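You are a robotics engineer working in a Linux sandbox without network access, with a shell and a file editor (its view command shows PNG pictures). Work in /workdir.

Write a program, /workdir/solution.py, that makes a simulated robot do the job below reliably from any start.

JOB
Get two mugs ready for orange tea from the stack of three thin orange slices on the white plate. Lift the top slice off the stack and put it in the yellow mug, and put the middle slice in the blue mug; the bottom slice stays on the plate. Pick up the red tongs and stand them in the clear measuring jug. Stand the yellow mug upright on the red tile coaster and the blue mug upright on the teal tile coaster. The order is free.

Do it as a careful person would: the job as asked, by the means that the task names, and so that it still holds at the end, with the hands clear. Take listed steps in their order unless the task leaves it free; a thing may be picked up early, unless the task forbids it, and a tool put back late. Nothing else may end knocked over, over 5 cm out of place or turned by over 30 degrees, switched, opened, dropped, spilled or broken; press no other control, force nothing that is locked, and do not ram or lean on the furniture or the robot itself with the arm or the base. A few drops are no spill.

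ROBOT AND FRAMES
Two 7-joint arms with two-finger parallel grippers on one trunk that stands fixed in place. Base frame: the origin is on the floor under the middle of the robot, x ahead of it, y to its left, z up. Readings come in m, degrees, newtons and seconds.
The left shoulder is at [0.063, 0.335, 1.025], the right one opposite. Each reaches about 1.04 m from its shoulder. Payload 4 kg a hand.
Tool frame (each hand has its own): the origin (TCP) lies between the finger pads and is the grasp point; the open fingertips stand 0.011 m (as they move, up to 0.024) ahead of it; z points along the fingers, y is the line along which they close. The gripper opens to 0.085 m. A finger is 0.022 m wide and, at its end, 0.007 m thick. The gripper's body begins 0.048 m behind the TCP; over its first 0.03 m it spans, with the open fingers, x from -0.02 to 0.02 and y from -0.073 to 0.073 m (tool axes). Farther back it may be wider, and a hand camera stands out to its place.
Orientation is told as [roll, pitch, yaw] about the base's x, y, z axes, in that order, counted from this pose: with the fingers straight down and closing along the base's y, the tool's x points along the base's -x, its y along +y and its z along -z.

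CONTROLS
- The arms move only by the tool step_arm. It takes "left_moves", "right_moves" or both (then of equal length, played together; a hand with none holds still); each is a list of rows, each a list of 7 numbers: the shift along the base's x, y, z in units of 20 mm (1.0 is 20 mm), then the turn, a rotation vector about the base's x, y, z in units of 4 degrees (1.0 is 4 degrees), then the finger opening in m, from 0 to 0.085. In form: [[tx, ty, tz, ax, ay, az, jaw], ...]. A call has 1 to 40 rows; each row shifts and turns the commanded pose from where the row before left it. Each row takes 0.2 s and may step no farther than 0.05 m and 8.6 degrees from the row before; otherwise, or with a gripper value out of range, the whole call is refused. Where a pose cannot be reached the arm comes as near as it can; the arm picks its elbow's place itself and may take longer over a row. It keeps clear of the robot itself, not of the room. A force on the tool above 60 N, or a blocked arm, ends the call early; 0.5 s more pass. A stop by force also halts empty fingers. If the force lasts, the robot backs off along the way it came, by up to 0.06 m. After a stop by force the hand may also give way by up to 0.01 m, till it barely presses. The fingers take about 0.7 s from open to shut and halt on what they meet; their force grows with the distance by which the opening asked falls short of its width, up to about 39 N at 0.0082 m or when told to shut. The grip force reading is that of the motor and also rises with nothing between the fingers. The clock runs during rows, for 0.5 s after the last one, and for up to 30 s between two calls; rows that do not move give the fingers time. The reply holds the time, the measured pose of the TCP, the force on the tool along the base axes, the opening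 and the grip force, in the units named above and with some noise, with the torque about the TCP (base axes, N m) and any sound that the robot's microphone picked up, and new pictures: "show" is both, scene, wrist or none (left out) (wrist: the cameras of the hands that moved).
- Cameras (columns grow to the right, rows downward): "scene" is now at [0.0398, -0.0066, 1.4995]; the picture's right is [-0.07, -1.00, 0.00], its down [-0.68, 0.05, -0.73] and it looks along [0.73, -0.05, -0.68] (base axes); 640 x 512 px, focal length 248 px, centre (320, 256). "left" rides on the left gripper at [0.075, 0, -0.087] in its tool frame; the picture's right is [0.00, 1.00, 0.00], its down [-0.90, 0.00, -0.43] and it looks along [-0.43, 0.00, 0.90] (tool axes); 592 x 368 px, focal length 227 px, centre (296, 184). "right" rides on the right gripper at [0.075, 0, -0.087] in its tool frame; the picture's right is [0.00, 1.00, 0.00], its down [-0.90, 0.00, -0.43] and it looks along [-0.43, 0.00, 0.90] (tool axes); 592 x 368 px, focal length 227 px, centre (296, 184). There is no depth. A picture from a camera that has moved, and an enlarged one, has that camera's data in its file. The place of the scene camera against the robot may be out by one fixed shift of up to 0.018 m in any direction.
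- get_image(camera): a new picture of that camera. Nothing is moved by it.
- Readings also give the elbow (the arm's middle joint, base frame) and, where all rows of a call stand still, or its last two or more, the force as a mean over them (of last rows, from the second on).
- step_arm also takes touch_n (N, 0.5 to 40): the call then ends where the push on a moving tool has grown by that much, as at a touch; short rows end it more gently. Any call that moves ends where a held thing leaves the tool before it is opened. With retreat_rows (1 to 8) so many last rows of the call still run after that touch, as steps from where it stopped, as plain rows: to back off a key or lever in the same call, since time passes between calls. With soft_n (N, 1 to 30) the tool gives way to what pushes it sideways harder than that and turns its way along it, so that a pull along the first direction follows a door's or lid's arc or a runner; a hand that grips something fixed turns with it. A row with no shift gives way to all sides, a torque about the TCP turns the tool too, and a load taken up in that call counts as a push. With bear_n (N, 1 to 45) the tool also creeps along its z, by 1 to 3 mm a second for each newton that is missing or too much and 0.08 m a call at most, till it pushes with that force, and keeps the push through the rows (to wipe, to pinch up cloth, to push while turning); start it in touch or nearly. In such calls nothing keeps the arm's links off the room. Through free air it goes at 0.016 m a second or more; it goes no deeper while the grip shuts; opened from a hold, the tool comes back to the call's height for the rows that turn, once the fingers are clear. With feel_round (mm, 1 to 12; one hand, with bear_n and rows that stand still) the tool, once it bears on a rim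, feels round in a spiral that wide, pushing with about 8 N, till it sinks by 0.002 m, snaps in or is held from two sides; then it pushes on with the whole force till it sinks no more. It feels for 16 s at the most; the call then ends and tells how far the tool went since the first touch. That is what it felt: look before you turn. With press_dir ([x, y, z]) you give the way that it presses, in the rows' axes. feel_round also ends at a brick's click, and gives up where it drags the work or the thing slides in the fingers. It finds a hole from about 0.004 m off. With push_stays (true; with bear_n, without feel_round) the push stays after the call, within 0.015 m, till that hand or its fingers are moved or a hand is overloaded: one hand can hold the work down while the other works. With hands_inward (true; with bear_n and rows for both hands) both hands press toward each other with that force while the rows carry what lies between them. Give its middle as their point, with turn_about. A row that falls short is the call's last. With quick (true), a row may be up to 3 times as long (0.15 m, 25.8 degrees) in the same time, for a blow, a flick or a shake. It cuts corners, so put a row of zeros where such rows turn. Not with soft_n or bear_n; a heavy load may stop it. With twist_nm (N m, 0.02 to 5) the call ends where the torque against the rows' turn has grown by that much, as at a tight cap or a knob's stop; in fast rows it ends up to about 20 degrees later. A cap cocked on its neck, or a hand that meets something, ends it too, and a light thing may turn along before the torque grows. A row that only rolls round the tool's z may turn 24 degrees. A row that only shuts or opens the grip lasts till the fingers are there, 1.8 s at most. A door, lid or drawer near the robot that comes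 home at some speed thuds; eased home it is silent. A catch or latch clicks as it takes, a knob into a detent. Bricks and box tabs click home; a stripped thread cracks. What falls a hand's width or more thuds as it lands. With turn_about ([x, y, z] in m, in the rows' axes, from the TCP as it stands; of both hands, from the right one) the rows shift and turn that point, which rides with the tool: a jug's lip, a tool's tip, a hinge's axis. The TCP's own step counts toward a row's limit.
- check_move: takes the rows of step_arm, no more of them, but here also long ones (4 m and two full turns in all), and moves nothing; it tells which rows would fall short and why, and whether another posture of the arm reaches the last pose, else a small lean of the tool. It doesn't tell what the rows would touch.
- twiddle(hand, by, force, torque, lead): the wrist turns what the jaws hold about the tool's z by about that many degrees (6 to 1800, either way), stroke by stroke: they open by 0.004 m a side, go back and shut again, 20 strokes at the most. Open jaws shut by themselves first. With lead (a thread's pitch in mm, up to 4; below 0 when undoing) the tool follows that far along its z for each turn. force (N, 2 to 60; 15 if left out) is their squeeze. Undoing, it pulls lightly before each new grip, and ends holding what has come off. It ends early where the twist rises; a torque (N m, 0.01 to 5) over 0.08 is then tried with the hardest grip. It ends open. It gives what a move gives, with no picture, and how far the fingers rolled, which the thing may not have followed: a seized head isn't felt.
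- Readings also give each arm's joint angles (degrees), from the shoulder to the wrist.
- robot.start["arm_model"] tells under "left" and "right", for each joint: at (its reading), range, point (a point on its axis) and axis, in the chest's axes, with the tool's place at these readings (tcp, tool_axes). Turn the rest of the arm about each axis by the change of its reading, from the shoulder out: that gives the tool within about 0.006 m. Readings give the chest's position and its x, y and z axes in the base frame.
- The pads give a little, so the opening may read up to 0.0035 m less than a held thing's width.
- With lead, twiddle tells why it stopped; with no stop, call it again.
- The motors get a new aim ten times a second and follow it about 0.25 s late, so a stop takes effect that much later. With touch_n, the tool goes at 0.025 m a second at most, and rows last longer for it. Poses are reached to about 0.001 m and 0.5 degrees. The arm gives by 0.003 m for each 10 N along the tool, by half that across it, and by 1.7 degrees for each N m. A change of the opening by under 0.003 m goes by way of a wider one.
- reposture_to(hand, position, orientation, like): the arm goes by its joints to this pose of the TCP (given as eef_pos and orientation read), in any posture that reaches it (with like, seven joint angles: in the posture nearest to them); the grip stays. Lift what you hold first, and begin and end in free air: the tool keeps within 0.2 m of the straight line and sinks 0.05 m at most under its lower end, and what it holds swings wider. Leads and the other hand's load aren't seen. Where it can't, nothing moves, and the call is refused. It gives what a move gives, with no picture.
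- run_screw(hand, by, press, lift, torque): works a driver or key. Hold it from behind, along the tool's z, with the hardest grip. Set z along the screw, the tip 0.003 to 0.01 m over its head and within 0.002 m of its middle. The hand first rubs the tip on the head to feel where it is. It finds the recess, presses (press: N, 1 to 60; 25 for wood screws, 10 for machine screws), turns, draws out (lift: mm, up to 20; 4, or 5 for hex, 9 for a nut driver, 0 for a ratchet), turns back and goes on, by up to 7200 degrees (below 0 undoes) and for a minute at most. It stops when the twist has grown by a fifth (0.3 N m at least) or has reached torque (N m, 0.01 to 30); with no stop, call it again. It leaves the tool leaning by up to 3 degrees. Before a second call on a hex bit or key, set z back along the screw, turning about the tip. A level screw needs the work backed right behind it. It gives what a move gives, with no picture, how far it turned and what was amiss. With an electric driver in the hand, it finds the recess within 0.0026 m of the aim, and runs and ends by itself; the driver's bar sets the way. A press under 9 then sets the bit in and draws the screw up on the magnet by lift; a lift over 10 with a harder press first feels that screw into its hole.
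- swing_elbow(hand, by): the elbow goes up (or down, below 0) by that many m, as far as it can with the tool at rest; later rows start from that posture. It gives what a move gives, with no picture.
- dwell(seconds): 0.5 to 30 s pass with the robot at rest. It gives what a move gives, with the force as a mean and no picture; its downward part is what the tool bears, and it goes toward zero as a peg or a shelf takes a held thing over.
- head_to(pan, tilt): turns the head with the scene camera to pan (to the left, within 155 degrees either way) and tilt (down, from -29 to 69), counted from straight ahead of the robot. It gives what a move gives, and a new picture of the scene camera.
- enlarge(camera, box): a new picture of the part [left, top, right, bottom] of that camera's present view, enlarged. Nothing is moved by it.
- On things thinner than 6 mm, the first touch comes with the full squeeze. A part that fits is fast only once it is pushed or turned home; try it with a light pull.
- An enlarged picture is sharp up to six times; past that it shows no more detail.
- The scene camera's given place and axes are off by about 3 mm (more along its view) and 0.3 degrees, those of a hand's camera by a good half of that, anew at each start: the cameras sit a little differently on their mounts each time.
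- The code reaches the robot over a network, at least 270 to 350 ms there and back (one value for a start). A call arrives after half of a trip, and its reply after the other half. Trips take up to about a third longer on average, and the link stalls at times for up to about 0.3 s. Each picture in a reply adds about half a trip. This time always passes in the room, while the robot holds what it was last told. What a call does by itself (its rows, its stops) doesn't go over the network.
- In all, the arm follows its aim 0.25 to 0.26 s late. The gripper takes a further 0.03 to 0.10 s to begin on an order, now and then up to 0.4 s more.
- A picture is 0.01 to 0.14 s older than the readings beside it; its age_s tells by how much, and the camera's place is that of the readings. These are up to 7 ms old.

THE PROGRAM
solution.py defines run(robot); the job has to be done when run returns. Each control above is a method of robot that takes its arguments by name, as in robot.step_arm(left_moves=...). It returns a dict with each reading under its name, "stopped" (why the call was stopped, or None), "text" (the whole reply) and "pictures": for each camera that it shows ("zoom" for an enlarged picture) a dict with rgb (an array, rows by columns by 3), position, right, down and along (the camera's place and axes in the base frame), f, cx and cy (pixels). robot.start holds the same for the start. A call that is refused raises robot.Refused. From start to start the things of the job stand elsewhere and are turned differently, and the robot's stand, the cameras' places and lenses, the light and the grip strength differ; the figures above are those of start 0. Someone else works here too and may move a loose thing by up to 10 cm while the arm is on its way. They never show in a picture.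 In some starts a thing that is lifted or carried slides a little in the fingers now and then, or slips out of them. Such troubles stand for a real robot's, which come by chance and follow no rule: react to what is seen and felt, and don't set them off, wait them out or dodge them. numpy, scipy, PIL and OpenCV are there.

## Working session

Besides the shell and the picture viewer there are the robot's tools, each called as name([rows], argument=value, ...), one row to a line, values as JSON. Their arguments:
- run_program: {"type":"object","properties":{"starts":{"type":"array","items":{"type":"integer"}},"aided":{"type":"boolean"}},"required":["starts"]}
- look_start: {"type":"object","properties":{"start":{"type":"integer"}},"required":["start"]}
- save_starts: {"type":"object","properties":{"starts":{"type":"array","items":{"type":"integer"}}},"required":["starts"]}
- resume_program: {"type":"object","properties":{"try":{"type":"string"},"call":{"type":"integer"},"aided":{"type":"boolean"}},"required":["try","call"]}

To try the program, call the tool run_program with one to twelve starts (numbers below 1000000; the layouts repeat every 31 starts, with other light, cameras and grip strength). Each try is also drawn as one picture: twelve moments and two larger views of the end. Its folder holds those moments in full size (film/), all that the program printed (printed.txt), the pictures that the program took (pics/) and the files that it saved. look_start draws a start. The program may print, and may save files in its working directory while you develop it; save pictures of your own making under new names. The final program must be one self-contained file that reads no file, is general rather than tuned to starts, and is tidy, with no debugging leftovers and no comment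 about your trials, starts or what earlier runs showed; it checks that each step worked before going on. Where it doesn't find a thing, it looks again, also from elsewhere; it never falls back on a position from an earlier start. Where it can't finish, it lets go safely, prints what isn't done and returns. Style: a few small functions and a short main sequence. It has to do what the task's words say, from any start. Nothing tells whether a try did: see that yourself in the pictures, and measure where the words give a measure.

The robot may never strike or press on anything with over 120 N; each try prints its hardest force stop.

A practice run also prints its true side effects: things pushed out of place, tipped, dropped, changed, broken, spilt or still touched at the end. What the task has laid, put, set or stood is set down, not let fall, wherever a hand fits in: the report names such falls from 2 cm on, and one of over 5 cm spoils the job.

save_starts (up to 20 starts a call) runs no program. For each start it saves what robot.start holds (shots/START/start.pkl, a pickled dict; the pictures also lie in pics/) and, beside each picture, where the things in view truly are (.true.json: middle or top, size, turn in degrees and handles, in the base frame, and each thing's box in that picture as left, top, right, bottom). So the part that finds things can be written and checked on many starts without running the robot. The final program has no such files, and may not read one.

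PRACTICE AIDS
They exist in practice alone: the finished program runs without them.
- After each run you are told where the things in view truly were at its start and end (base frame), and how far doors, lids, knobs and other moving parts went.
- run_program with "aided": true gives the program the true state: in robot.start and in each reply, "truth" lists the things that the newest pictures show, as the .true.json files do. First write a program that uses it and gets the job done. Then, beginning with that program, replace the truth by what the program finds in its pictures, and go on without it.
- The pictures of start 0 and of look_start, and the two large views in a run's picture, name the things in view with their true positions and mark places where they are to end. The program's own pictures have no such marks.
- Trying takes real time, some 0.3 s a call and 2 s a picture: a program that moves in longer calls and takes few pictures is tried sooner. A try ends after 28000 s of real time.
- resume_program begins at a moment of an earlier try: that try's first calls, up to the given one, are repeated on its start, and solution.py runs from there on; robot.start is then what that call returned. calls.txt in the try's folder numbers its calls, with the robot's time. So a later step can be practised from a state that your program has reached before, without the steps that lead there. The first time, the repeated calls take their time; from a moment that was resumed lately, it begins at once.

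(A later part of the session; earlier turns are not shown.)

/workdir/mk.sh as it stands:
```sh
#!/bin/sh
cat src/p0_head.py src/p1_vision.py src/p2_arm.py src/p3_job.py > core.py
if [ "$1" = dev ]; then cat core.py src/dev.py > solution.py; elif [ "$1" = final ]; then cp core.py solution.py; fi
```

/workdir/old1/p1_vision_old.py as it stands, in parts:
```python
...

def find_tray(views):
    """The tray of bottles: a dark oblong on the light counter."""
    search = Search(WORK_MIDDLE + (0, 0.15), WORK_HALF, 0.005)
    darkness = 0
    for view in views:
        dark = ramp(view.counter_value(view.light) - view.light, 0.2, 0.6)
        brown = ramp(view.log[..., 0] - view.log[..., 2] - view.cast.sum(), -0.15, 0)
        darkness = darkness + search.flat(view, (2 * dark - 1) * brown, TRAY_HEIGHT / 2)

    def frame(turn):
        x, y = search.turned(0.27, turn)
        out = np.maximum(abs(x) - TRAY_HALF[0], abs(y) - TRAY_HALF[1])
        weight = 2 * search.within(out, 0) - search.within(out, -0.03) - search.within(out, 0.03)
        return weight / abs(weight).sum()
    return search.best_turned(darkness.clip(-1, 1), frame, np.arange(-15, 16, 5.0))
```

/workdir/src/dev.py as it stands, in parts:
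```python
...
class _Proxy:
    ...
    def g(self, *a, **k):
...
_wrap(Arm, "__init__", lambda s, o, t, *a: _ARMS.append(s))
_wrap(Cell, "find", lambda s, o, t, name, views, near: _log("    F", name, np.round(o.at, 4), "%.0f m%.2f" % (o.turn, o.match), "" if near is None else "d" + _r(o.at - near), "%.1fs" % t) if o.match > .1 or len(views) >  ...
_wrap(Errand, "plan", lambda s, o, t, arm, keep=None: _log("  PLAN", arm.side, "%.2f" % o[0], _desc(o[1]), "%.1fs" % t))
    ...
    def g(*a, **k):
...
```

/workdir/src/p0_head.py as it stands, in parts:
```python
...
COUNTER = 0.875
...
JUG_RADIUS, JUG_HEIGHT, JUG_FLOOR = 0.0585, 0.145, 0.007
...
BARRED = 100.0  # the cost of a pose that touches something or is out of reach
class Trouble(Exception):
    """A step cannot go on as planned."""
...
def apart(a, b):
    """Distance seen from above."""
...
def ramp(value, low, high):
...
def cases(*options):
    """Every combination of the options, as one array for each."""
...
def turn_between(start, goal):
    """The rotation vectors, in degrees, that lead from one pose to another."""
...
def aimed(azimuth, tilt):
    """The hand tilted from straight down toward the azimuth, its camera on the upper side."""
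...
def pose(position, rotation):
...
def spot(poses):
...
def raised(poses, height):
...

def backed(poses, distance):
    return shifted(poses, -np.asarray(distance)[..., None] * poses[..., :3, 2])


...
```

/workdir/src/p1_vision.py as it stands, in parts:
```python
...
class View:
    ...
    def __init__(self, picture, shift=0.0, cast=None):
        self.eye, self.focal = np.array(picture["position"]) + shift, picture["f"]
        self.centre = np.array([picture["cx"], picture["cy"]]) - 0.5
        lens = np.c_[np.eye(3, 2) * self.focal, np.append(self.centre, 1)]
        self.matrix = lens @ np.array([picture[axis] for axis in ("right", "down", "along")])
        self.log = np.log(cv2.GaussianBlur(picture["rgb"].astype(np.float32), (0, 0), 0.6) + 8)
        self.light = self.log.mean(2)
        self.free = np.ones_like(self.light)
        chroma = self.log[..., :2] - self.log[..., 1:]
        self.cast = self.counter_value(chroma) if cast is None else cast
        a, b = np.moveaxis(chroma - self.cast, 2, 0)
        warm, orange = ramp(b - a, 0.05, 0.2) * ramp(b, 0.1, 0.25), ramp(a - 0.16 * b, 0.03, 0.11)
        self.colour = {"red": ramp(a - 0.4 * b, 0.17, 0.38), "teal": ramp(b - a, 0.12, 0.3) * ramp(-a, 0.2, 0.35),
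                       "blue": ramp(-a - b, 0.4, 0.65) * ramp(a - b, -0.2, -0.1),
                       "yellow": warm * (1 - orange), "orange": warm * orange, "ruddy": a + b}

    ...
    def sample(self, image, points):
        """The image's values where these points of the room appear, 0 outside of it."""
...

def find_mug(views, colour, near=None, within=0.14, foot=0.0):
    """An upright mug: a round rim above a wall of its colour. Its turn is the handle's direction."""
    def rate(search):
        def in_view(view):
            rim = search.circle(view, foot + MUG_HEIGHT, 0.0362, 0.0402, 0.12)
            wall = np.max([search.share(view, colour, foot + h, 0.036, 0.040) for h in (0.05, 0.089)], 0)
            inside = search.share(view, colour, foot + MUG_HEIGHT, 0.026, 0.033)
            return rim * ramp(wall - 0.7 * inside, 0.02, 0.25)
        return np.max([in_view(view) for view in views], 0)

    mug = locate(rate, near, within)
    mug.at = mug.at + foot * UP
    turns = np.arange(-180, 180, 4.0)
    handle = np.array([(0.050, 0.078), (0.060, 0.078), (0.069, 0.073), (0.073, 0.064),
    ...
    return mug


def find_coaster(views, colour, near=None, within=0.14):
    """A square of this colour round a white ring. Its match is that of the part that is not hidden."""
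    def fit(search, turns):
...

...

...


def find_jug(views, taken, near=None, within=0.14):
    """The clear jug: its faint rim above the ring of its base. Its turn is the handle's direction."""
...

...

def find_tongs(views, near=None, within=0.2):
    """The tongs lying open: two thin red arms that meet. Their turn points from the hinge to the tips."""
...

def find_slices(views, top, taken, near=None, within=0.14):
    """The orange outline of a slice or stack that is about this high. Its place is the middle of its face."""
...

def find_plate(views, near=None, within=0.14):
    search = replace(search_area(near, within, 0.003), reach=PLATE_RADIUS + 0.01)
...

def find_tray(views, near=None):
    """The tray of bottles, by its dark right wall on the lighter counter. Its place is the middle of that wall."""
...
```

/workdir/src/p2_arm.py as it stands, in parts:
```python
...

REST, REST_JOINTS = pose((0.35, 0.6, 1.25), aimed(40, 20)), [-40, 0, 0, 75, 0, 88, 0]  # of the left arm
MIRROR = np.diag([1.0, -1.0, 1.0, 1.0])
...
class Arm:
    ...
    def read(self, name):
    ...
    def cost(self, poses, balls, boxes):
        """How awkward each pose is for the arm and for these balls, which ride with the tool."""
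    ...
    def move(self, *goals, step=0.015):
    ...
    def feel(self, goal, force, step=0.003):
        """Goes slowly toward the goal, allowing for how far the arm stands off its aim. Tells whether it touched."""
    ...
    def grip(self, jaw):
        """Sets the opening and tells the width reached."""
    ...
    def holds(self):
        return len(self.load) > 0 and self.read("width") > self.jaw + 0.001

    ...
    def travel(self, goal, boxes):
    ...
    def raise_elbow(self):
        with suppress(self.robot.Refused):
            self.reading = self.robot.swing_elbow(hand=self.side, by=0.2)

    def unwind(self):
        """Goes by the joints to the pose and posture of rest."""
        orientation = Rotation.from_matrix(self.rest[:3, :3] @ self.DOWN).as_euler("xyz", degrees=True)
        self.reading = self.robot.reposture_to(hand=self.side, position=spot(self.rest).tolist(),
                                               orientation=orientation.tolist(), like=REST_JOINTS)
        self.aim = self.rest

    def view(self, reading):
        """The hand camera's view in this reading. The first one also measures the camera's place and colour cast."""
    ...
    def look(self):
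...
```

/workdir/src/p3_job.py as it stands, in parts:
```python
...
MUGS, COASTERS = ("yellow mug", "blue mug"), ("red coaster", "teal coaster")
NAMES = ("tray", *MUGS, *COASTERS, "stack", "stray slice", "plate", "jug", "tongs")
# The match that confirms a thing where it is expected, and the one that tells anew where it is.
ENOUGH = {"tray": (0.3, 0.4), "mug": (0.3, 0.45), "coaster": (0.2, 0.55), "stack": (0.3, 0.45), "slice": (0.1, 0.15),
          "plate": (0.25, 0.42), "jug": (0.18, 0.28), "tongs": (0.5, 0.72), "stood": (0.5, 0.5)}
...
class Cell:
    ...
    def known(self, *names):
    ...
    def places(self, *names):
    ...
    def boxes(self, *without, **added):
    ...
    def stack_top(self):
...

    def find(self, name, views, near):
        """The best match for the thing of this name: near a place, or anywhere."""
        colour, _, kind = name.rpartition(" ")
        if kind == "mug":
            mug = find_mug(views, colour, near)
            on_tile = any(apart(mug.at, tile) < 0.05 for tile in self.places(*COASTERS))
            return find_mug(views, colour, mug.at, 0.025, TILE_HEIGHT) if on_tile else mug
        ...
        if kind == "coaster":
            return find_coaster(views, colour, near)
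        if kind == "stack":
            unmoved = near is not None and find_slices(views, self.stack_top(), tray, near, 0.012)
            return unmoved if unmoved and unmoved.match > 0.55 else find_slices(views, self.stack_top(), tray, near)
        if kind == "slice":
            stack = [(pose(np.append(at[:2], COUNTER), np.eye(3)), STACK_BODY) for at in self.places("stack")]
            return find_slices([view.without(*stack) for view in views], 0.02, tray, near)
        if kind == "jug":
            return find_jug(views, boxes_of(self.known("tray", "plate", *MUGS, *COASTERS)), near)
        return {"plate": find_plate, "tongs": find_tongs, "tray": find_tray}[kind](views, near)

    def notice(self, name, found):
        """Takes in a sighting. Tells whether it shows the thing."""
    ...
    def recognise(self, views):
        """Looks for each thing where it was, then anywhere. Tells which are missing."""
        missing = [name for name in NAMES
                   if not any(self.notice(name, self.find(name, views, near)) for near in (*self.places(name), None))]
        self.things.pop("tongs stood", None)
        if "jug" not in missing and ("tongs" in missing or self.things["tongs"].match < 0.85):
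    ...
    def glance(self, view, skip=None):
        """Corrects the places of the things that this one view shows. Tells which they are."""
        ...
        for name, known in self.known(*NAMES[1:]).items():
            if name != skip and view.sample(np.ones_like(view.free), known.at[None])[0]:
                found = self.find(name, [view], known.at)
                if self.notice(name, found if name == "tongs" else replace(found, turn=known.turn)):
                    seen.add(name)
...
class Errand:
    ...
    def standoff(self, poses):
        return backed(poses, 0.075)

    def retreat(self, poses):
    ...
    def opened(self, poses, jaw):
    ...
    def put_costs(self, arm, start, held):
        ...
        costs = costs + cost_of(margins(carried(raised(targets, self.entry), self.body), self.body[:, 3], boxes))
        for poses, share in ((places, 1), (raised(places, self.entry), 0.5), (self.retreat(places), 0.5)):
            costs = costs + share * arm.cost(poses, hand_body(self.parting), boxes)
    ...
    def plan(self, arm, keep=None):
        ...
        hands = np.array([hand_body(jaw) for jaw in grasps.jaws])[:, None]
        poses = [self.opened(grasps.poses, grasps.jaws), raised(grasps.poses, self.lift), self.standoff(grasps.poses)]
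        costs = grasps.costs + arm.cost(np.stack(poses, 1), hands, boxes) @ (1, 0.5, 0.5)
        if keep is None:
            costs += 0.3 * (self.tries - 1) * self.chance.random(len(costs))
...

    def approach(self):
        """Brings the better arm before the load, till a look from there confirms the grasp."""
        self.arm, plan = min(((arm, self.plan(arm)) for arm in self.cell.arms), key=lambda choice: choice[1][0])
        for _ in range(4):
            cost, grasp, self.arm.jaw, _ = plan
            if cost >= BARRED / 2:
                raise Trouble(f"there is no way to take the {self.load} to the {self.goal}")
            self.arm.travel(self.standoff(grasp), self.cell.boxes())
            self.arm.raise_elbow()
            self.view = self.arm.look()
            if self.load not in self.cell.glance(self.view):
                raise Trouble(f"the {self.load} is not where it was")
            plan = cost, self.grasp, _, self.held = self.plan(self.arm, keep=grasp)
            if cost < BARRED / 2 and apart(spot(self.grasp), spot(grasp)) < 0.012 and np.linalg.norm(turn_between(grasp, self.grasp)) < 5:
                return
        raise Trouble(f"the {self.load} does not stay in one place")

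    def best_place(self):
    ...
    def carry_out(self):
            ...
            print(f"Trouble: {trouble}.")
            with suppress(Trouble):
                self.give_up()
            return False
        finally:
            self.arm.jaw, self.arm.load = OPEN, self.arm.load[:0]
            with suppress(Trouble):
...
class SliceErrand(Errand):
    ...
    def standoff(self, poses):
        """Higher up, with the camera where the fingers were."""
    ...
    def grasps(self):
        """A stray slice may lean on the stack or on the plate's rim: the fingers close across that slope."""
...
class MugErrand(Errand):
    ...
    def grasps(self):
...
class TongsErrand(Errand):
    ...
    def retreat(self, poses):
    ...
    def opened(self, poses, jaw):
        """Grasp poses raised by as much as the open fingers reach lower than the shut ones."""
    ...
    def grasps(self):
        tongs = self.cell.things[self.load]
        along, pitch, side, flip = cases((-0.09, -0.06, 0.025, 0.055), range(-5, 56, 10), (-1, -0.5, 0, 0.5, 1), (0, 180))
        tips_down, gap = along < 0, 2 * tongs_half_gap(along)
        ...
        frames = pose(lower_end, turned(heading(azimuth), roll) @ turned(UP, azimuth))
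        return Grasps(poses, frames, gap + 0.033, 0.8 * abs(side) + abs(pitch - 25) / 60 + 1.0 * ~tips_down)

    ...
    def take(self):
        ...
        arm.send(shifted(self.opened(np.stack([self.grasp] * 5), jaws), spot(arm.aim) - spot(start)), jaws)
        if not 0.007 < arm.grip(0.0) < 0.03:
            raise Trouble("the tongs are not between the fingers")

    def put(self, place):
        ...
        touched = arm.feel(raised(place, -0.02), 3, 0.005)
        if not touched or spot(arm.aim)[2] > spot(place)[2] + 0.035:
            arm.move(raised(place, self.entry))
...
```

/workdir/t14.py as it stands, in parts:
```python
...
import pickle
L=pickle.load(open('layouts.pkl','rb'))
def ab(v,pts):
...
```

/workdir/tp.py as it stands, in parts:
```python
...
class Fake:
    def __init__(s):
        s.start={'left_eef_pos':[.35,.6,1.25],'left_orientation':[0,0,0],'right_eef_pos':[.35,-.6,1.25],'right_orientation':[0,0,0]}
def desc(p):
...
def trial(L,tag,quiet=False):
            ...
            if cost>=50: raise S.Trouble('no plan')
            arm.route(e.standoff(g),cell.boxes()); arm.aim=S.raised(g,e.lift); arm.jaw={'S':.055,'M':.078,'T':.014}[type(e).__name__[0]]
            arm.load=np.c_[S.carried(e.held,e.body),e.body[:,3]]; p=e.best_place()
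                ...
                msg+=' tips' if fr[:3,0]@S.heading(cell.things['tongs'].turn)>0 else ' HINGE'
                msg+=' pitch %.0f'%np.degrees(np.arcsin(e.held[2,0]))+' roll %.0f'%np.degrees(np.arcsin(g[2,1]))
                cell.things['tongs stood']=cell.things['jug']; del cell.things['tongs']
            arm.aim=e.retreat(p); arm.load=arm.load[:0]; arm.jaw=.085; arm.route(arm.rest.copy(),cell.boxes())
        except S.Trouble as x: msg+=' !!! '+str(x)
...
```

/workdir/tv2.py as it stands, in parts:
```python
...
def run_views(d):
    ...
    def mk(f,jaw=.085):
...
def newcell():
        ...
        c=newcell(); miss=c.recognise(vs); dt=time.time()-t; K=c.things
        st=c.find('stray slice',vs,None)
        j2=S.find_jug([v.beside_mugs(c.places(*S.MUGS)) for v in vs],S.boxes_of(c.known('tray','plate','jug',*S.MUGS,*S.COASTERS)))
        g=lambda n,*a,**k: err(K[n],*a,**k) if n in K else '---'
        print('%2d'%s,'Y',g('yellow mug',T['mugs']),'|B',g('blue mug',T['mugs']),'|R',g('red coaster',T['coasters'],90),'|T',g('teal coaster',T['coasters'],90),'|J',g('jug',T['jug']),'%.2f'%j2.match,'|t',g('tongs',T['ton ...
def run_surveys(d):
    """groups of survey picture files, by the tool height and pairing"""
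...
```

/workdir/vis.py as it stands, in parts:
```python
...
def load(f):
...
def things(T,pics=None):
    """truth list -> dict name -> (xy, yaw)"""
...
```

```bash
cd /workdir; for s in 9 11 0 7; do echo == $s; python3 lg.py 008_start$s | awk '/ERRAND the/{p=1} p' | grep -E "ERRAND|T (mug|tongs).*tool|look" | sed -E 's/err.*//' | cut -c1-120; done
```

```text
== 9
ERRAND the yellow mug on the red coaster
87 t269 r 1 look [0.478 0.247 1.003] 
 T mug [0.506, 0.269, 0.96] yaw 176.0 tilt 0 [0.915, 1.005] tool [-31.6 -7.8 9.3]
 T mug [0.736, 0.044, 0.961] yaw 179.0 tilt 0 [0.916, 1.007] tool [-31.7 -8.1 9.6]
94 t286 r 1 look [0.754 0.044 0.991] 
 T mug [0.839, -0.066, 0.962] yaw 180.0 tilt 0 [0.917, 1.008] tool [-31.7 -7.6 9.9]
 T mug [0.837, -0.065, 0.928] yaw 180.0 tilt 0 [0.883, 0.973] tool [-31.2 -8.7 9.6]
ERRAND the blue mug on the teal coaster
111 t353 l 1 look [0.45 0.05 1.006] 
 T mug [0.503, 0.017, 0.959] yaw -17.0 tilt 0 [0.914, 1.004] tool [-0.0 -6.0 30.5]
 T mug [0.668, 0.059, 0.959] yaw -14.0 tilt 0 [0.914, 1.004] tool [-0.3 -6.2 29.8]
118 t367 l 1 look [0.651 0.063 0.984] 
 T mug [0.817, 0.094, 0.961] yaw -13.0 tilt 0 [0.916, 1.007] tool [-0.4 -5.6 29.9]
 T mug [0.814, 0.093, 0.928] yaw -13.0 tilt 0 [0.883, 0.973] tool [-0.5 -6.1 29.9]
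ERRAND the tongs in the jug
135 t432 l 1 look [0.64 0.3 0.988] 
 T tongs [0.735, 0.309, 0.89] yaw -1.0 tilt 0 [0.875, 0.905] tool [52.3 -0.4 43.4]
 T tongs [0.736, 0.307, 0.89] yaw -2.0 tilt 0 [0.875, 0.905] tool [52.9 2.4 43.8]
 T tongs [0.735, 0.308, 0.928] yaw -2.0 tilt 0 [0.912, 0.943] tool [52.8 1.7 43.0]
 T tongs [0.599, 0.344, 1.098] yaw -32.0 tilt 33 [1.013, 1.183] tool [52.1 1.7 43.4]
142 t448 l 1 look [0.552 0.361 1.144] 
 T tongs [0.469, 0.448, 1.174] yaw -113.0 tilt 74 [1.039, 1.309] tool [52.1 1.8 44.2]
 T tongs [0.469, 0.448, 1.013] yaw -114.0 tilt 73 [0.878, 1.148] tool [52.7 1.6 44.3]
 T tongs [0.491, 0.458, 1.01] yaw -92.0 tilt 69 [0.879, 1.141] tool [48.5 -20.1 54.3]
== 11
ERRAND the blue mug on the teal coaster
87 t265 l 1 look [ 0.508 -0.092 0.997] 
 T mug [0.553, -0.1, 0.96] yaw 128.0 tilt 0 [0.915, 1.005] tool [-36.1 -7.7 5.0]
 T mug [0.783, -0.073, 0.959] yaw 126.0 tilt 0 [0.914, 1.005] tool [-36.6 -7.5 5.3]
94 t281 l 1 look [ 0.795 -0.088 0.992] 
 T mug [0.918, 0.005, 0.96] yaw 124.0 tilt 0 [0.915, 1.005] tool [-36.5 -8.0 5.0]
 T mug [0.919, 0.005, 0.928] yaw 124.0 tilt 0 [0.883, 0.973] tool [-36.4 -7.8 5.3]
ERRAND the yellow mug on the red coaster
108 t334 l 1 look [0.433 0.122 1.001] 
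 T mug [0.469, 0.122, 0.959] yaw -163.0 tilt 0 [0.914, 1.004] tool [-33.7 4.6 7.5]
 T mug [0.726, 0.129, 0.971] yaw 179.0 tilt 0 [0.926, 1.016] tool [-33.7 5.2 7.1]
115 t351 l 1 look [0.746 0.128 1. ] 
 T mug [0.879, 0.132, 0.96] yaw 169.0 tilt 0 [0.914, 1.005] tool [-33.7 5.2 6.7]
 T mug [0.879, 0.13, 0.928] yaw 169.0 tilt 0 [0.883, 0.973] tool [-33.7 4.8 7.6]
ERRAND the tongs in the jug
132 t418 r 1 look [0.785 0.002 0.979] 
 T tongs [0.808, 0.149, 0.89] yaw 90.0 tilt 0 [0.875, 0.905] tool [-62.5 4.2 76.3]
 T tongs [0.807, 0.149, 0.89] yaw 90.0 tilt 3 [0.873, 0.907] tool [-62.3 4.1 77.3]
 T tongs [0.817, 0.147, 0.91] yaw 86.0 tilt 21 [0.875, 0.945] tool [-51.8 1.4 89.6]
 T tongs [0.528, 0.19, 1.163] yaw 70.0 tilt 115 [1.035, 1.291] tool [-46.4 -0.5 93.8]
139 t440 r 1 look [0.481 0.135 1.238] 
 T tongs [0.575, 0.302, 1.196] yaw 57.0 tilt 119 [1.069, 1.323] tool [-47.5 0.6 93.1]
 T tongs [0.576, 0.305, 1.052] yaw 57.0 tilt 121 [0.927, 1.176] tool [-43.9 -0.3 95.7]
 T tongs [0.57, 0.285, 1.013] yaw 48.0 tilt 103 [0.879, 1.148] tool [-87.4 8.8 90.0]
== 0
ERRAND the yellow mug on the red coaster
63 t190 r 1 look [ 0.431 -0.006 1.006] 
 T mug [0.49, -0.003, 0.959] yaw -19.0 tilt 0 [0.914, 1.004] tool [-3.2 8.9 28.7]
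 T mug [0.709, -0.053, 0.96] yaw -17.0 tilt 0 [0.914, 1.005] tool [-3.3 9.1 27.6]
70 t206 r 1 look [ 0.694 -0.047 0.984] 
 T mug [0.863, -0.092, 0.957] yaw -18.0 tilt 1 [0.911, 1.003] tool [-4.7 10.3 29.1]
 T mug [0.864, -0.092, 0.928] yaw -18.0 tilt 0 [0.883, 0.973] tool [-4.5 9.8 28.9]
ERRAND the blue mug on the teal coaster
87 t270 l 1 look [ 0.498 -0.115 1.005] 
 T mug [0.499, -0.175, 0.96] yaw -103.0 tilt 0 [0.915, 1.005] tool [0.6 5.9 29.9]
 T mug [0.513, -0.168, 0.959] yaw -102.0 tilt 0 [0.914, 1.005] tool [0.1 5.9 30.5]
94 t283 l 1 look [ 0.517 -0.15 0.984] 
 T mug [0.644, -0.108, 0.959] yaw -99.0 tilt 0 [0.914, 1.005] tool [-0.4 6.1 30.2]
 T mug [0.646, -0.109, 0.928] yaw -99.0 tilt 0 [0.883, 0.973] tool [0.1 5.6 29.9]
ERRAND the tongs in the jug
111 t348 l 1 look [0.685 0.117 0.988] 
 T tongs [0.781, 0.155, 0.89] yaw 16.0 tilt 0 [0.875, 0.905] tool [41.9 -8.2 80.9]
== 7
ERRAND the yellow mug on the red coaster
61 t203 r 1 look [0.387 0.031 1.002] 
 T mug [0.454, 0.058, 0.959] yaw 14.0 tilt 0 [0.914, 1.005] tool [-9.9 2.8 32.7]
 T mug [0.599, 0.113, 0.959] yaw 14.0 tilt 0 [0.914, 1.004] tool [-9.9 2.6 32.0]
68 t219 r 1 look [0.584 0.109 0.989] 
 T mug [0.748, 0.069, 0.959] yaw 14.0 tilt 0 [0.913, 1.004] tool [-9.7 2.9 31.9]
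 T mug [0.749, 0.07, 0.928] yaw 14.0 tilt 0 [0.883, 0.973] tool [-9.9 2.4 32.4]
ERRAND the blue mug on the teal coaster
82 t277 r 1 look [ 0.481 -0.175 1.004] 
 T mug [0.507, -0.168, 0.959] yaw -131.0 tilt 0 [0.914, 1.004] tool [-28.3 7.5 11.4]
 T mug [0.524, -0.17, 0.959] yaw -131.0 tilt 0 [0.914, 1.004] tool [-27.6 7.6 11.4]
89 t291 r 1 look [ 0.536 -0.156 0.984] 
 T mug [0.668, -0.192, 0.958] yaw -131.0 tilt 0 [0.913, 1.003] tool [-28.1 7.0 11.1]
 T mug [0.668, -0.192, 0.928] yaw -131.0 tilt 0 [0.883, 0.973] tool [-28.3 7.0 11.1]
ERRAND the tongs in the jug
103 t348 l 1 look [ 0.55 -0.027 0.99 ] 
 T tongs [0.644, -0.027, 0.89] yaw 169.0 tilt 0 [0.875, 0.905] tool [54.8 -0.2 44.2]
 T tongs [0.644, -0.025, 0.89] yaw 169.0 tilt 0 [0.875, 0.905] tool [54.7 -1.7 43.9]
 T tongs [0.644, -0.025, 0.93] yaw 169.0 tilt 0 [0.914, 0.945] tool [54.7 -2.0 43.8]
 T tongs [0.556, 0.211, 1.079] yaw 146.0 tilt 76 [0.945, 1.212] tool [54.4 -1.3 43.6]
110 t368 l 1 look [0.522 0.21 1.14 ] 
 T tongs [0.52, 0.366, 1.183] yaw -95.0 tilt 107 [1.048, 1.318] tool [54.7 -1.4 44.3]
 T tongs [0.52, 0.365, 1.021] yaw -96.0 tilt 107 [0.886, 1.155] tool [54.1 -2.0 43.5]
 T tongs [0.504, 0.367, 1.021] yaw -124.0 tilt 105 [0.887, 1.155] tool [54.9 13.1 36.9]
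```

```bash
cd /workdir; cat > t16.py <<'E'
from tv2 import *
from PIL import Image, ImageDraw
ims=[]
for st in (2,3,5,6,7,8,9,10,11):
    d='runs/008_start%d'%st
    F=sorted(glob.glob(d+'/pics/*.png')); z=[i for i,f in enumerate(F) if 'zoom' in f][-1]
    f=F[z-1]; print(st,f); im=Image.open(f).convert('RGB'); ImageDraw.Draw(im).text((5,5),str(st),fill='yellow'); ims.append(np.array(im))
Image.fromarray(np.vstack([np.hstack(ims[i:i+3]) for i in(0,3,6)])).save('v/a.png')
E
python3 t16.py
```

```text
2 runs/008_start2/pics/150_left.png
3 runs/008_start3/pics/146_left.png
5 runs/008_start5/pics/142_left.png
6 runs/008_start6/pics/167_left.png
7 runs/008_start7/pics/142_left.png
8 runs/008_start8/pics/150_left.png
9 runs/008_start9/pics/180_left.png
10 runs/008_start10/pics/146_left.png
11 runs/008_start11/pics/176_right.png
```

View /workdir/v/a.png

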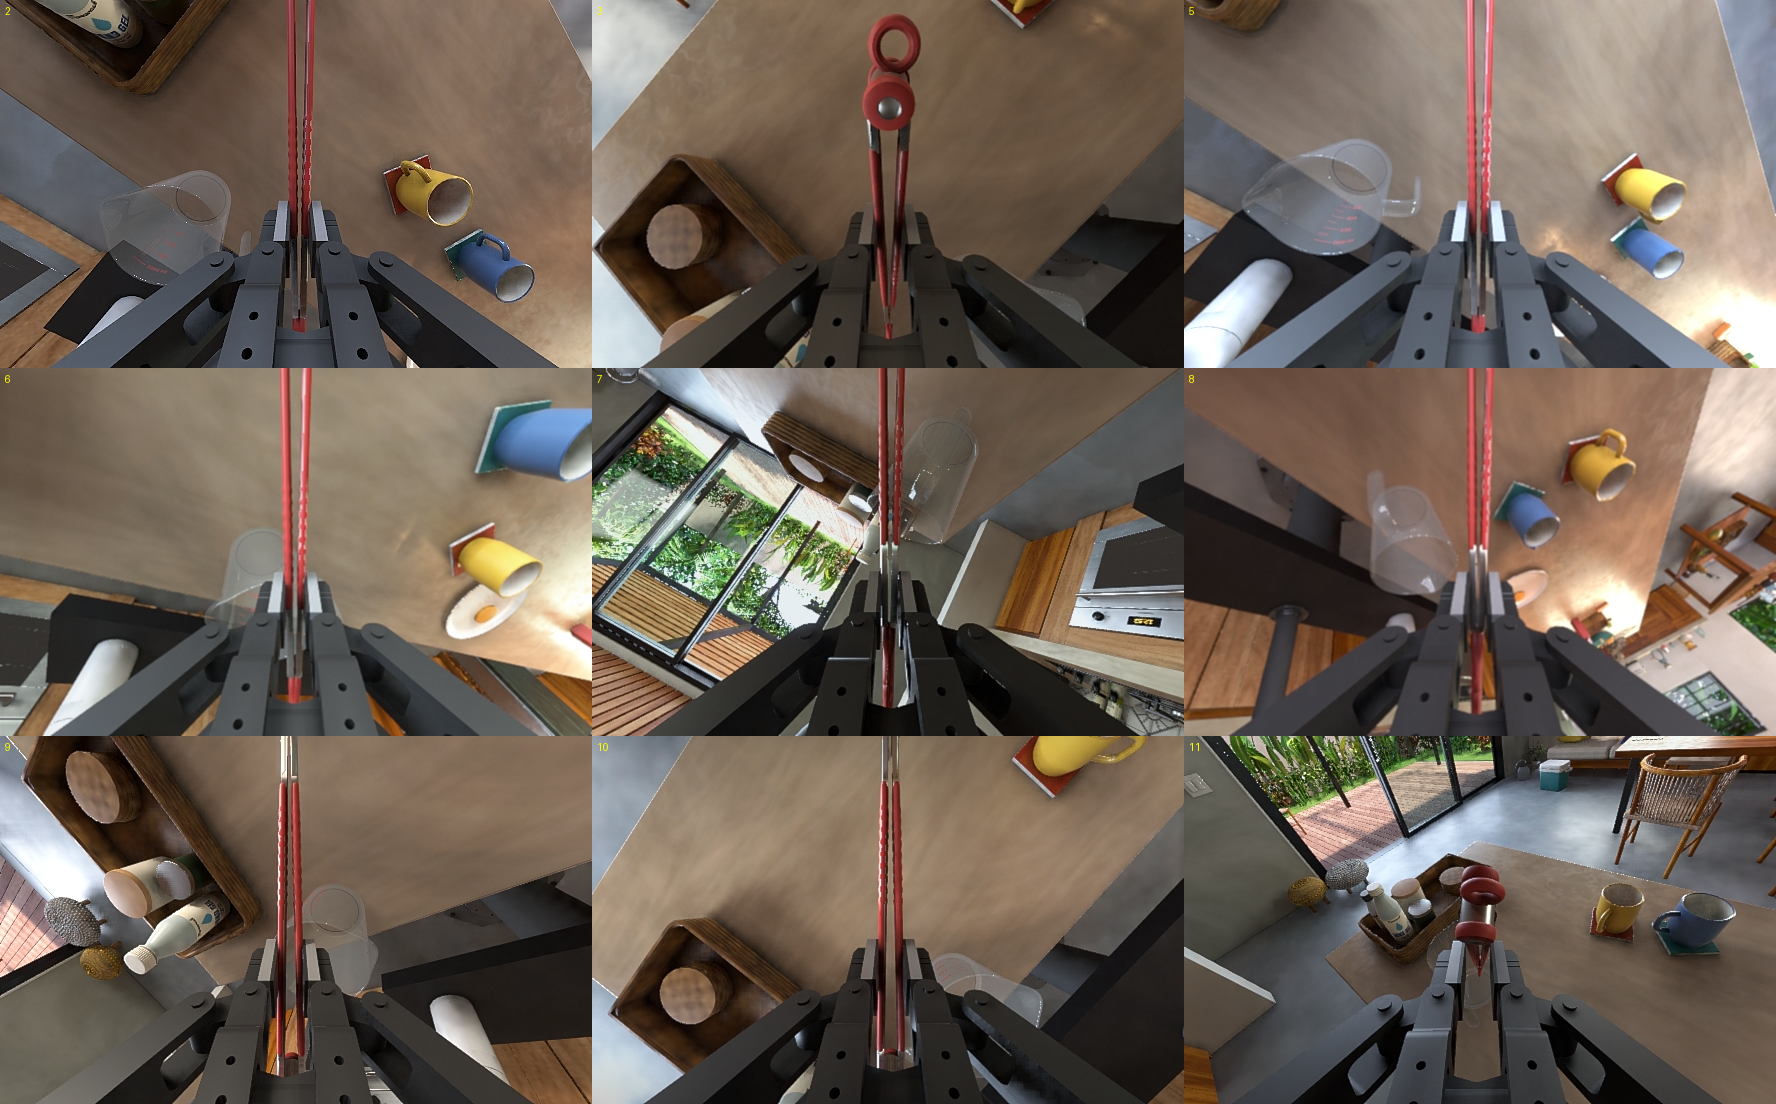

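```bash
cd /workdir; cp -r src src_008; python3 - <<'E'
import re
def sub(path, pairs):
    s=open(path).read()
    for a,b in pairs:
        assert s.count(a)==1,(path,a,s.count(a))
        s=s.replace(a,b)
    open(path,'w').write(s)

sub('src/p0_head.py',[
('''def backed(poses, distance):''','''def aloft(poses):
    """The poses raised till the hand is above all loose things."""
    return raised(poses, (COUNTER + JUG_HEIGHT + 0.04 - spot(poses)[..., 2]).clip(0))


def backed(poses, distance):'''),
])
sub('src/p1_vision.py',[
('ramp(a - 0.16 * b, 0.03, 0.11)','ramp(a - 0.1 * b, 0.065, 0.135)'),
('def find_mug(views, colour, near=None, within=0.14, foot=0.0):','def find_mug(views, colour, near, within, foot=0.0):'),
('def find_coaster(views, colour, near=None, within=0.14):','def find_coaster(views, colour, near, within):'),
('def find_jug(views, taken, near=None, within=0.14):','def find_jug(views, taken, near, within):'),
('def find_tongs(views, near=None, within=0.2):','def find_tongs(views, near, within):'),
('def find_slices(views, top, taken, near=None, within=0.14):','def find_slices(views, top, taken, near, within):'),
('def find_plate(views, near=None, within=0.14):','def find_plate(views, near, within):'),
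('def find_tray(views, near=None):','def find_tray(views):'),
])
sub('src/p2_arm.py',[
('pose((0.35, 0.6, 1.25), aimed(40, 20)), [-40, 0, 0, 75, 0, 88, 0]','pose((0.5, 0.85, 1.22), aimed(50, 55)), [-50, 15, 0, 81, 0, 29, 0]'),
('''        return len(self.load) > 0 and self.read("width") > self.jaw + 0.001''',
 '''        return len(self.load) > 0 and self.read("width") > self.jaw + 0.001 and self.read("gripper_force") > 2'''),
('''        self.reading = self.robot.reposture_to(hand=self.side, position=spot(self.rest).tolist(),
                                               orientation=orientation.tolist(), like=REST_JOINTS)
        self.aim = self.rest
''','''        with suppress(self.robot.Refused):
            self.reading = self.robot.reposture_to(hand=self.side, position=spot(self.rest).tolist(),
                                                   orientation=orientation.tolist(), like=REST_JOINTS)
            self.aim = self.rest
        if self.aim is not self.rest:
            self.move(self.rest, step=0.04)
'''),
])
sub('src/p3_job.py',[
('"coaster": (0.2, 0.55), "stack": (0.3, 0.45)','"coaster": (0.01, 0.55), "stack": (0.2, 0.45)'),
('''    def find(self, name, views, near):
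        """The best match for the thing of this name: near a place, or anywhere."""
        colour, _, kind = name.rpartition(" ")
        if kind == "mug":
            mug = find_mug(views, colour, near)
''','''    def find(self, name, views, near=None, within=0.14):
        """The best match for the thing of this name: near a place, or anywhere."""
        colour, _, kind = name.rpartition(" ")
        if kind == "mug":
            mug = find_mug(views, colour, near, within)
'''),
('''            return find_coaster(views, colour, near)
        if kind == "stack":
            unmoved = near is not None and find_slices(views, self.stack_top(), tray, near, 0.012)
            return unmoved if unmoved and unmoved.match > 0.55 else find_slices(views, self.stack_top(), tray, near)
''','''            return find_coaster(views, colour, near, within)
        if kind == "stack":
            return find_slices(views, self.stack_top(), tray, near, within)
'''),
('''0.02, tray, near)''','''0.02, tray, near, within)'''),
('''*MUGS, *COASTERS)), near)
        return {"plate": find_plate, "tongs": find_tongs, "tray": find_tray}[kind](views, near)
''','''*MUGS, *COASTERS)), near, within)
        return find_tray(views) if kind == "tray" else {"plate": find_plate, "tongs": find_tongs}[kind](views, near, within)

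    def follow(self, name, views):
        """The best match round a thing's last place. A good one right there wins; for a coaster, a glimpse does."""
        near, (confirming, telling) = self.things[name].at, ENOUGH[name.split()[-1]]
        close = self.find(name, views, near, 0.012)
        stays = close.match > (confirming if name in COASTERS else telling) and apart(close.at, near) < 0.012
        return close if stays else self.find(name, views, near)
'''),
('''        missing = [name for name in NAMES
                   if not any(self.notice(name, self.find(name, views, near)) for near in (*self.places(name), None))]
''','''        missing = [name for name in NAMES if not (name in self.things and self.notice(name, self.follow(name, views))
                                                  or self.notice(name, self.find(name, views)))]
'''),
('''            if name != skip and view.sample(np.ones_like(view.free), known.at[None])[0]:
                found = self.find(name, [view], known.at)
''','''            steep = apart(view.eye, known.at) < 1.7 * (view.eye[2] - COUNTER)
            if name != skip and steep and view.sample(np.ones_like(view.free), known.at[None])[0]:
                found = self.follow(name, [view])
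'''),
('''        return backed(poses, 0.075)
''','''        return backed(poses, 0.06)
'''),
('''((places, 1), (raised(places, self.entry), 0.5), (self.retreat(places), 0.5))''','''((places, 1), (raised(places, self.entry), 0.5), (aloft(self.retreat(places)), 0.5))'''),
('''        poses = [self.opened(grasps.poses, grasps.jaws), raised(grasps.poses, self.lift), self.standoff(grasps.poses)]
        costs = grasps.costs + arm.cost(np.stack(poses, 1), hands, boxes) @ (1, 0.5, 0.5)
''','''        standoffs = self.standoff(grasps.poses)
        poses = [self.opened(grasps.poses, grasps.jaws), raised(grasps.poses, self.lift), standoffs, aloft(standoffs)]
        costs = grasps.costs + arm.cost(np.stack(poses, 1), hands, boxes) @ (1, 0.5, 0.3, 0.3)
'''),
('''    def approach(self):
        """Brings the better arm before the load, till a look from there confirms the grasp."""
        self.arm, plan = min(((arm, self.plan(arm)) for arm in self.cell.arms), key=lambda choice: choice[1][0])
        for _ in range(4):
            cost, grasp, self.arm.jaw, _ = plan
            if cost >= BARRED / 2:
                raise Trouble(f"there is no way to take the {self.load} to the {self.goal}")
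            self.arm.travel(self.standoff(grasp), self.cell.boxes())
            self.arm.raise_elbow()
            self.view = self.arm.look()
            if self.load not in self.cell.glance(self.view):
                raise Trouble(f"the {self.load} is not where it was")
            plan = cost, self.grasp, _, self.held = self.plan(self.arm, keep=grasp)
            if cost < BARRED / 2 and apart(spot(self.grasp), spot(grasp)) < 0.012 and np.linalg.norm(turn_between(grasp, self.grasp)) < 5:
                return
        raise Trouble(f"the {self.load} does not stay in one place")
''','''    def adopt(self, plan):
        cost, self.grasp, self.arm.jaw, self.held = plan
        if cost >= BARRED / 2:
            raise Trouble(f"there is no way to take the {self.load} to the {self.goal}")

    def grasp_stands(self):
        """Takes a look and plans anew. Tells whether the grasp stays about as it was."""
        before, self.view = self.grasp, self.arm.look()
        self.seen = self.cell.glance(self.view)
        self.adopt(self.plan(self.arm, keep=before))
        return apart(spot(self.grasp), spot(before)) < 0.012 and np.linalg.norm(turn_between(before, self.grasp)) < 5

    def approach(self):
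        """Brings the better arm high over the load and lets it down before it, with a look from both places."""
        self.arm, plan = min(((arm, self.plan(arm)) for arm in self.cell.arms), key=lambda choice: choice[1][0])
        self.adopt(plan)
        self.arm.unwind()
        for _ in range(4):
            self.arm.travel(aloft(self.standoff(self.grasp)), self.cell.boxes())
            self.arm.raise_elbow()
            if self.grasp_stands():
                if self.arm.feel(self.standoff(self.grasp), 4, 0.005):
                    raise Trouble(f"something is in the way to the {self.load}")
                if self.grasp_stands() and self.load in self.seen:
                    return
                self.arm.move(aloft(self.arm.aim))
        raise Trouble(f"the {self.load} is not where it was")
'''),
('''            with suppress(Trouble):
                self.arm.travel(self.arm.rest, self.cell.boxes())
''','''            with suppress(Trouble):
                self.arm.move(aloft(self.arm.aim))
            with suppress(Trouble):
                self.arm.travel(self.arm.rest, self.cell.boxes())
'''),
('''cases((-0.09, -0.06, 0.025, 0.055), range(-5, 56, 10), (-1, -0.5, 0, 0.5, 1), (0, 180))''','''cases((-0.08, -0.06, -0.04, 0.025, 0.055), range(-5, 56, 10), (-1, -0.5, 0, 0.5, 1), (0, 180))'''),
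('''0.8 * abs(side) + abs(pitch - 25) / 60 + 1.0 * ~tips_down''','''(roll / 12) ** 2 + (along / 0.07) ** 2 + abs(pitch - 25) / 60 + 1.0 * ~tips_down'''),
('''        if not 0.007 < arm.grip(0.0) < 0.03:
            raise Trouble("the tongs are not between the fingers")''','''        if not 0.007 < arm.grip(0.0) < 0.016:
            raise Trouble("the tongs do not lie flat between the fingers")'''),
('''        if not touched or spot(arm.aim)[2] > spot(place)[2] + 0.035:''','''        if not touched or spot(arm.aim)[2] > spot(place)[2] + 0.018:'''),
])
sub('src/dev.py',[('lambda s, o, t, name, views, near: _log','lambda s, o, t, name, views, near=None, within=0: _log')])
E
./mk.sh dev; sed -i 's/\[.35,.6,1.25\]/[.5,.85,1.22]/; s/\[.35,-.6,1.25\]/[.5,-.85,1.22]/; s/arm.route(e.standoff(g),cell.boxes())/arm.route(S.aloft(e.standoff(g)),cell.boxes())/; s/arm.aim=e.retreat(p);/arm.aim=S.aloft(e.retreat(p));/' tp.py
python3 - <<'E'
s=open('/workdir/tp.py').read()
s=s.replace("""+' roll %.0f'%np.degrees(np.arcsin(g[2,1]))""","""+' roll %.0f'%np.degrees(np.arcsin(g[2,1]))+' lever %.3f'%S.apart(S.spot(g),cell.things['tongs'].at)""")
open('/workdir/tp.py','w').write(s)
E
time python3 tp.py > tp.out; grep -E "tongs|!!!" tp.out; awk '$2!="tongs"{print}' tp.out | sort -k6 -n -r | awk '{ if ($0 ~ / [3-9]\.[0-9] az/) print }' | head -20; grep -h "w 0.01" runs/008*/log.txt | grep "jaw 0.000" | sed -E 's/.*(w [0-9.]+).*/\1/' | sort | uniq -c
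```

```text
0 tongs jug l 2.2 az  16 t 25 r  -0 | az -60 t 82 r 180 rise 0.27 len 0.47 tips pitch 25 roll 0 lever 0.049 0.8s
2 tongs jug l 2.5 az  29 t 25 r   0 | az -75 t 48 r 180 rise 0.28 len 0.39 HINGE pitch 25 roll 0 lever 0.034 0.8s
3 tongs jug l 2.5 az -72 t 25 r   0 | az  90 t 48 r-180 rise 0.28 len 0.37 HINGE pitch 25 roll 0 lever 0.034 1.2s
4 tongs jug l 4.7 az  34 t 55 r   0 | az  45 t 52 r 180 rise 0.31 len 0.55 HINGE pitch 55 roll 0 lever 0.077 1.5s
5 tongs jug l 2.5 az  21 t 25 r  -0 | az -75 t 48 r 180 rise 0.28 len 0.41 HINGE pitch 25 roll 0 lever 0.034 1.1s
6 tongs jug l 2.8 az  -3 t 25 r   0 | az -90 t 48 r-180 rise 0.28 len 0.39 HINGE pitch 25 roll 0 lever 0.034 1.1s
7 tongs jug l 2.9 az  -3 t 25 r   0 | az -75 t 48 r 180 rise 0.28 len 0.61 HINGE pitch 25 roll 0 lever 0.034 1.4s
8 tongs jug l 2.7 az  26 t 25 r   0 | az -75 t 82 r 180 rise 0.27 len 0.48 HINGE pitch 25 roll 0 lever 0.034 1.2s
9 tongs jug l 2.0 az   5 t 25 r  -0 | az  90 t 48 r-180 rise 0.28 len 0.40 tips pitch 25 roll 0 lever 0.049 1.2s
10 tongs jug l 2.0 az -47 t 25 r   0 | az  60 t 48 r 180 rise 0.28 len 0.38 tips pitch 25 roll 0 lever 0.049 1.2s
11 tongs jug l 4.4 az -58 t 28 r-150 | az -15 t 48 r  -0 rise 0.28 len 0.53 HINGE pitch 25 roll 14 lever 0.036 1.3s
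12 tongs jug l 2.0 az -53 t 25 r   0 | az  60 t 82 r-180 rise 0.27 len 0.47 tips pitch 25 roll 0 lever 0.049 1.7s
13 tongs jug l 3.1 az -69 t 15 r   0 | az  45 t 92 r 180 rise 0.27 len 0.40 tips pitch 15 roll 0 lever 0.045 1.7s
14 tongs jug l 4.3 az -61 t 46 r-167 | az  15 t 28 r  -0 rise 0.29 len 0.37 tips pitch 45 roll 9 lever 0.059 1.6s
15 tongs jug l 3.8 az -49 t 16 r  25 | az  60 t 92 r 180 rise 0.26 len 0.59 HINGE pitch 15 roll -7 lever 0.030 1.4s
17 tongs jug l 4.7 az -61 t 31 r-142 | az -30 t 48 r  -0 rise 0.28 len 0.71 tips pitch 25 roll 19 lever 0.051 1.4s
      5 w 0.0106
      5 w 0.0109
      5 w 0.0110
      5 w 0.0137
      5 w 0.0140
      5 w 0.0144
      3 w 0.0148
      1 w 0.0153
      1 w 0.0170
      1 w 32
      1 w 34
      4 w 35
      1 w 36
real	1m51.183s
user	1m40.910s
sys	0m8.711s
```

```bash
cd /workdir; sed -i 's/if not 0.007 < arm.grip(0.0) < 0.016:/if not 0.007 < arm.grip(0.0) < 0.022:/; s/the tongs do not lie flat between the fingers/the tongs are not between the fingers/; s/cases((-0.08, -0.06, -0.04, 0.025, 0.055)/cases((-0.065, -0.04, 0.025, 0.055)/' src/p3_job.py; ./mk.sh dev; cat > t17.py <<'E'
from tv2 import *
import pickle
L=pickle.load(open('layouts.pkl','rb'))
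for st in (0,2,3,5,6,7,9,11,14):
    d='runs/008_start%d'%st; mk=run_views(d); G=run_surveys(d); c=newcell()
    for k,g in enumerate((G[0],G[1])):
        if k: c.filled={'yellow mug'}
        V=[mk(f) for f in g[:6]]; t=time.time(); miss=c.recognise(V)
        print(st,k,' '.join('%s %.2f'%(n[:3],t.match) for n,t in c.things.items()),'stray %.2f'%c.find('stray slice',V).match,miss,flush=True)
E
python3 t17.py
```

```text
0 0 tra 0.69 yel 0.75 blu 0.64 red 0.83 tea 0.80 sta 0.82 pla 0.71 jug 0.61 ton 0.98 stray -0.00 ['stray slice']
0 1 tra 0.69 yel 0.74 blu 0.66 red 0.83 tea 0.80 sta 0.81 pla 0.70 jug 0.64 ton 0.98 stray -0.00 ['stray slice']
2 0 tra 0.65 yel 0.76 blu 0.72 red 0.75 tea 0.79 sta 0.80 pla 0.71 jug 0.71 ton 0.95 stray -0.00 ['stray slice']
2 1 tra 0.69 yel 0.78 blu 0.79 red 0.74 tea 0.79 sta 0.80 pla 0.71 jug 0.71 ton 0.94 stray -0.00 ['stray slice']
3 0 tra 0.55 yel 0.80 blu 0.75 red 0.81 tea 0.83 sta 0.82 pla 0.74 jug 0.63 ton 0.97 stray -0.00 ['stray slice']
3 1 tra 0.55 yel 0.81 blu 0.76 red 0.81 tea 0.84 sta 0.85 pla 0.74 jug 0.64 ton 0.97 stray -0.00 ['stray slice']
5 0 tra 0.85 yel 0.67 blu 0.76 red 0.83 tea 0.77 sta 0.74 pla 0.68 jug 0.78 ton 0.95 stray -0.00 ['stray slice']
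5 1 tra 0.87 yel 0.77 blu 0.77 red 0.83 tea 0.78 sta 0.76 pla 0.67 jug 0.64 ton 0.95 stray -0.00 ['stray slice']
6 0 tra 0.86 yel 0.73 blu 0.73 red 0.81 tea 0.84 sta 0.88 pla 0.71 jug 0.67 ton 0.91 stray -0.00 ['stray slice']
6 1 tra 0.85 yel 0.72 blu 0.73 red 0.81 tea 0.84 sta 0.90 pla 0.69 jug 0.68 ton 0.91 stray -0.00 ['stray slice']
7 0 tra 0.68 yel 0.77 blu 0.73 red 0.83 tea 0.78 sta 0.89 pla 0.69 jug 0.66 ton 0.84 stray -0.00 ['stray slice']
7 1 tra 0.66 yel 0.76 blu 0.74 red 0.83 tea 0.78 sta 0.89 pla 0.69 jug 0.63 ton 0.88 stray -0.00 ['stray slice']
9 0 tra 0.86 yel 0.78 blu 0.76 red 0.85 tea 0.84 sta 0.80 pla 0.72 jug 0.67 ton 0.94 stray -0.00 ['stray slice']
9 1 tra 0.87 yel 0.79 blu 0.77 red 0.85 tea 0.85 sta 0.82 pla 0.70 jug 0.65 ton 0.94 stray -0.00 ['stray slice']
11 0 tra 0.71 yel 0.78 blu 0.73 red 0.82 tea 0.87 sta 0.79 pla 0.73 jug 0.61 ton 0.88 stray -0.00 ['stray slice']
11 1 tra 0.70 yel 0.78 blu 0.73 red 0.82 tea 0.87 sta 0.81 pla 0.74 jug 0.62 ton 0.88 stray -0.00 ['stray slice']
14 0 tra 0.53 yel 0.79 blu 0.76 red 0.78 tea 0.83 sta 0.70 pla 0.57 jug 0.62 ton 0.95 stray -0.00 ['stray slice']
14 1 tra 0.51 yel 0.78 blu 0.75 red 0.78 tea 0.84 sta 0.66 pla 0.58 jug 0.65 ton 0.95 stray -0.00 ['stray slice']
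```

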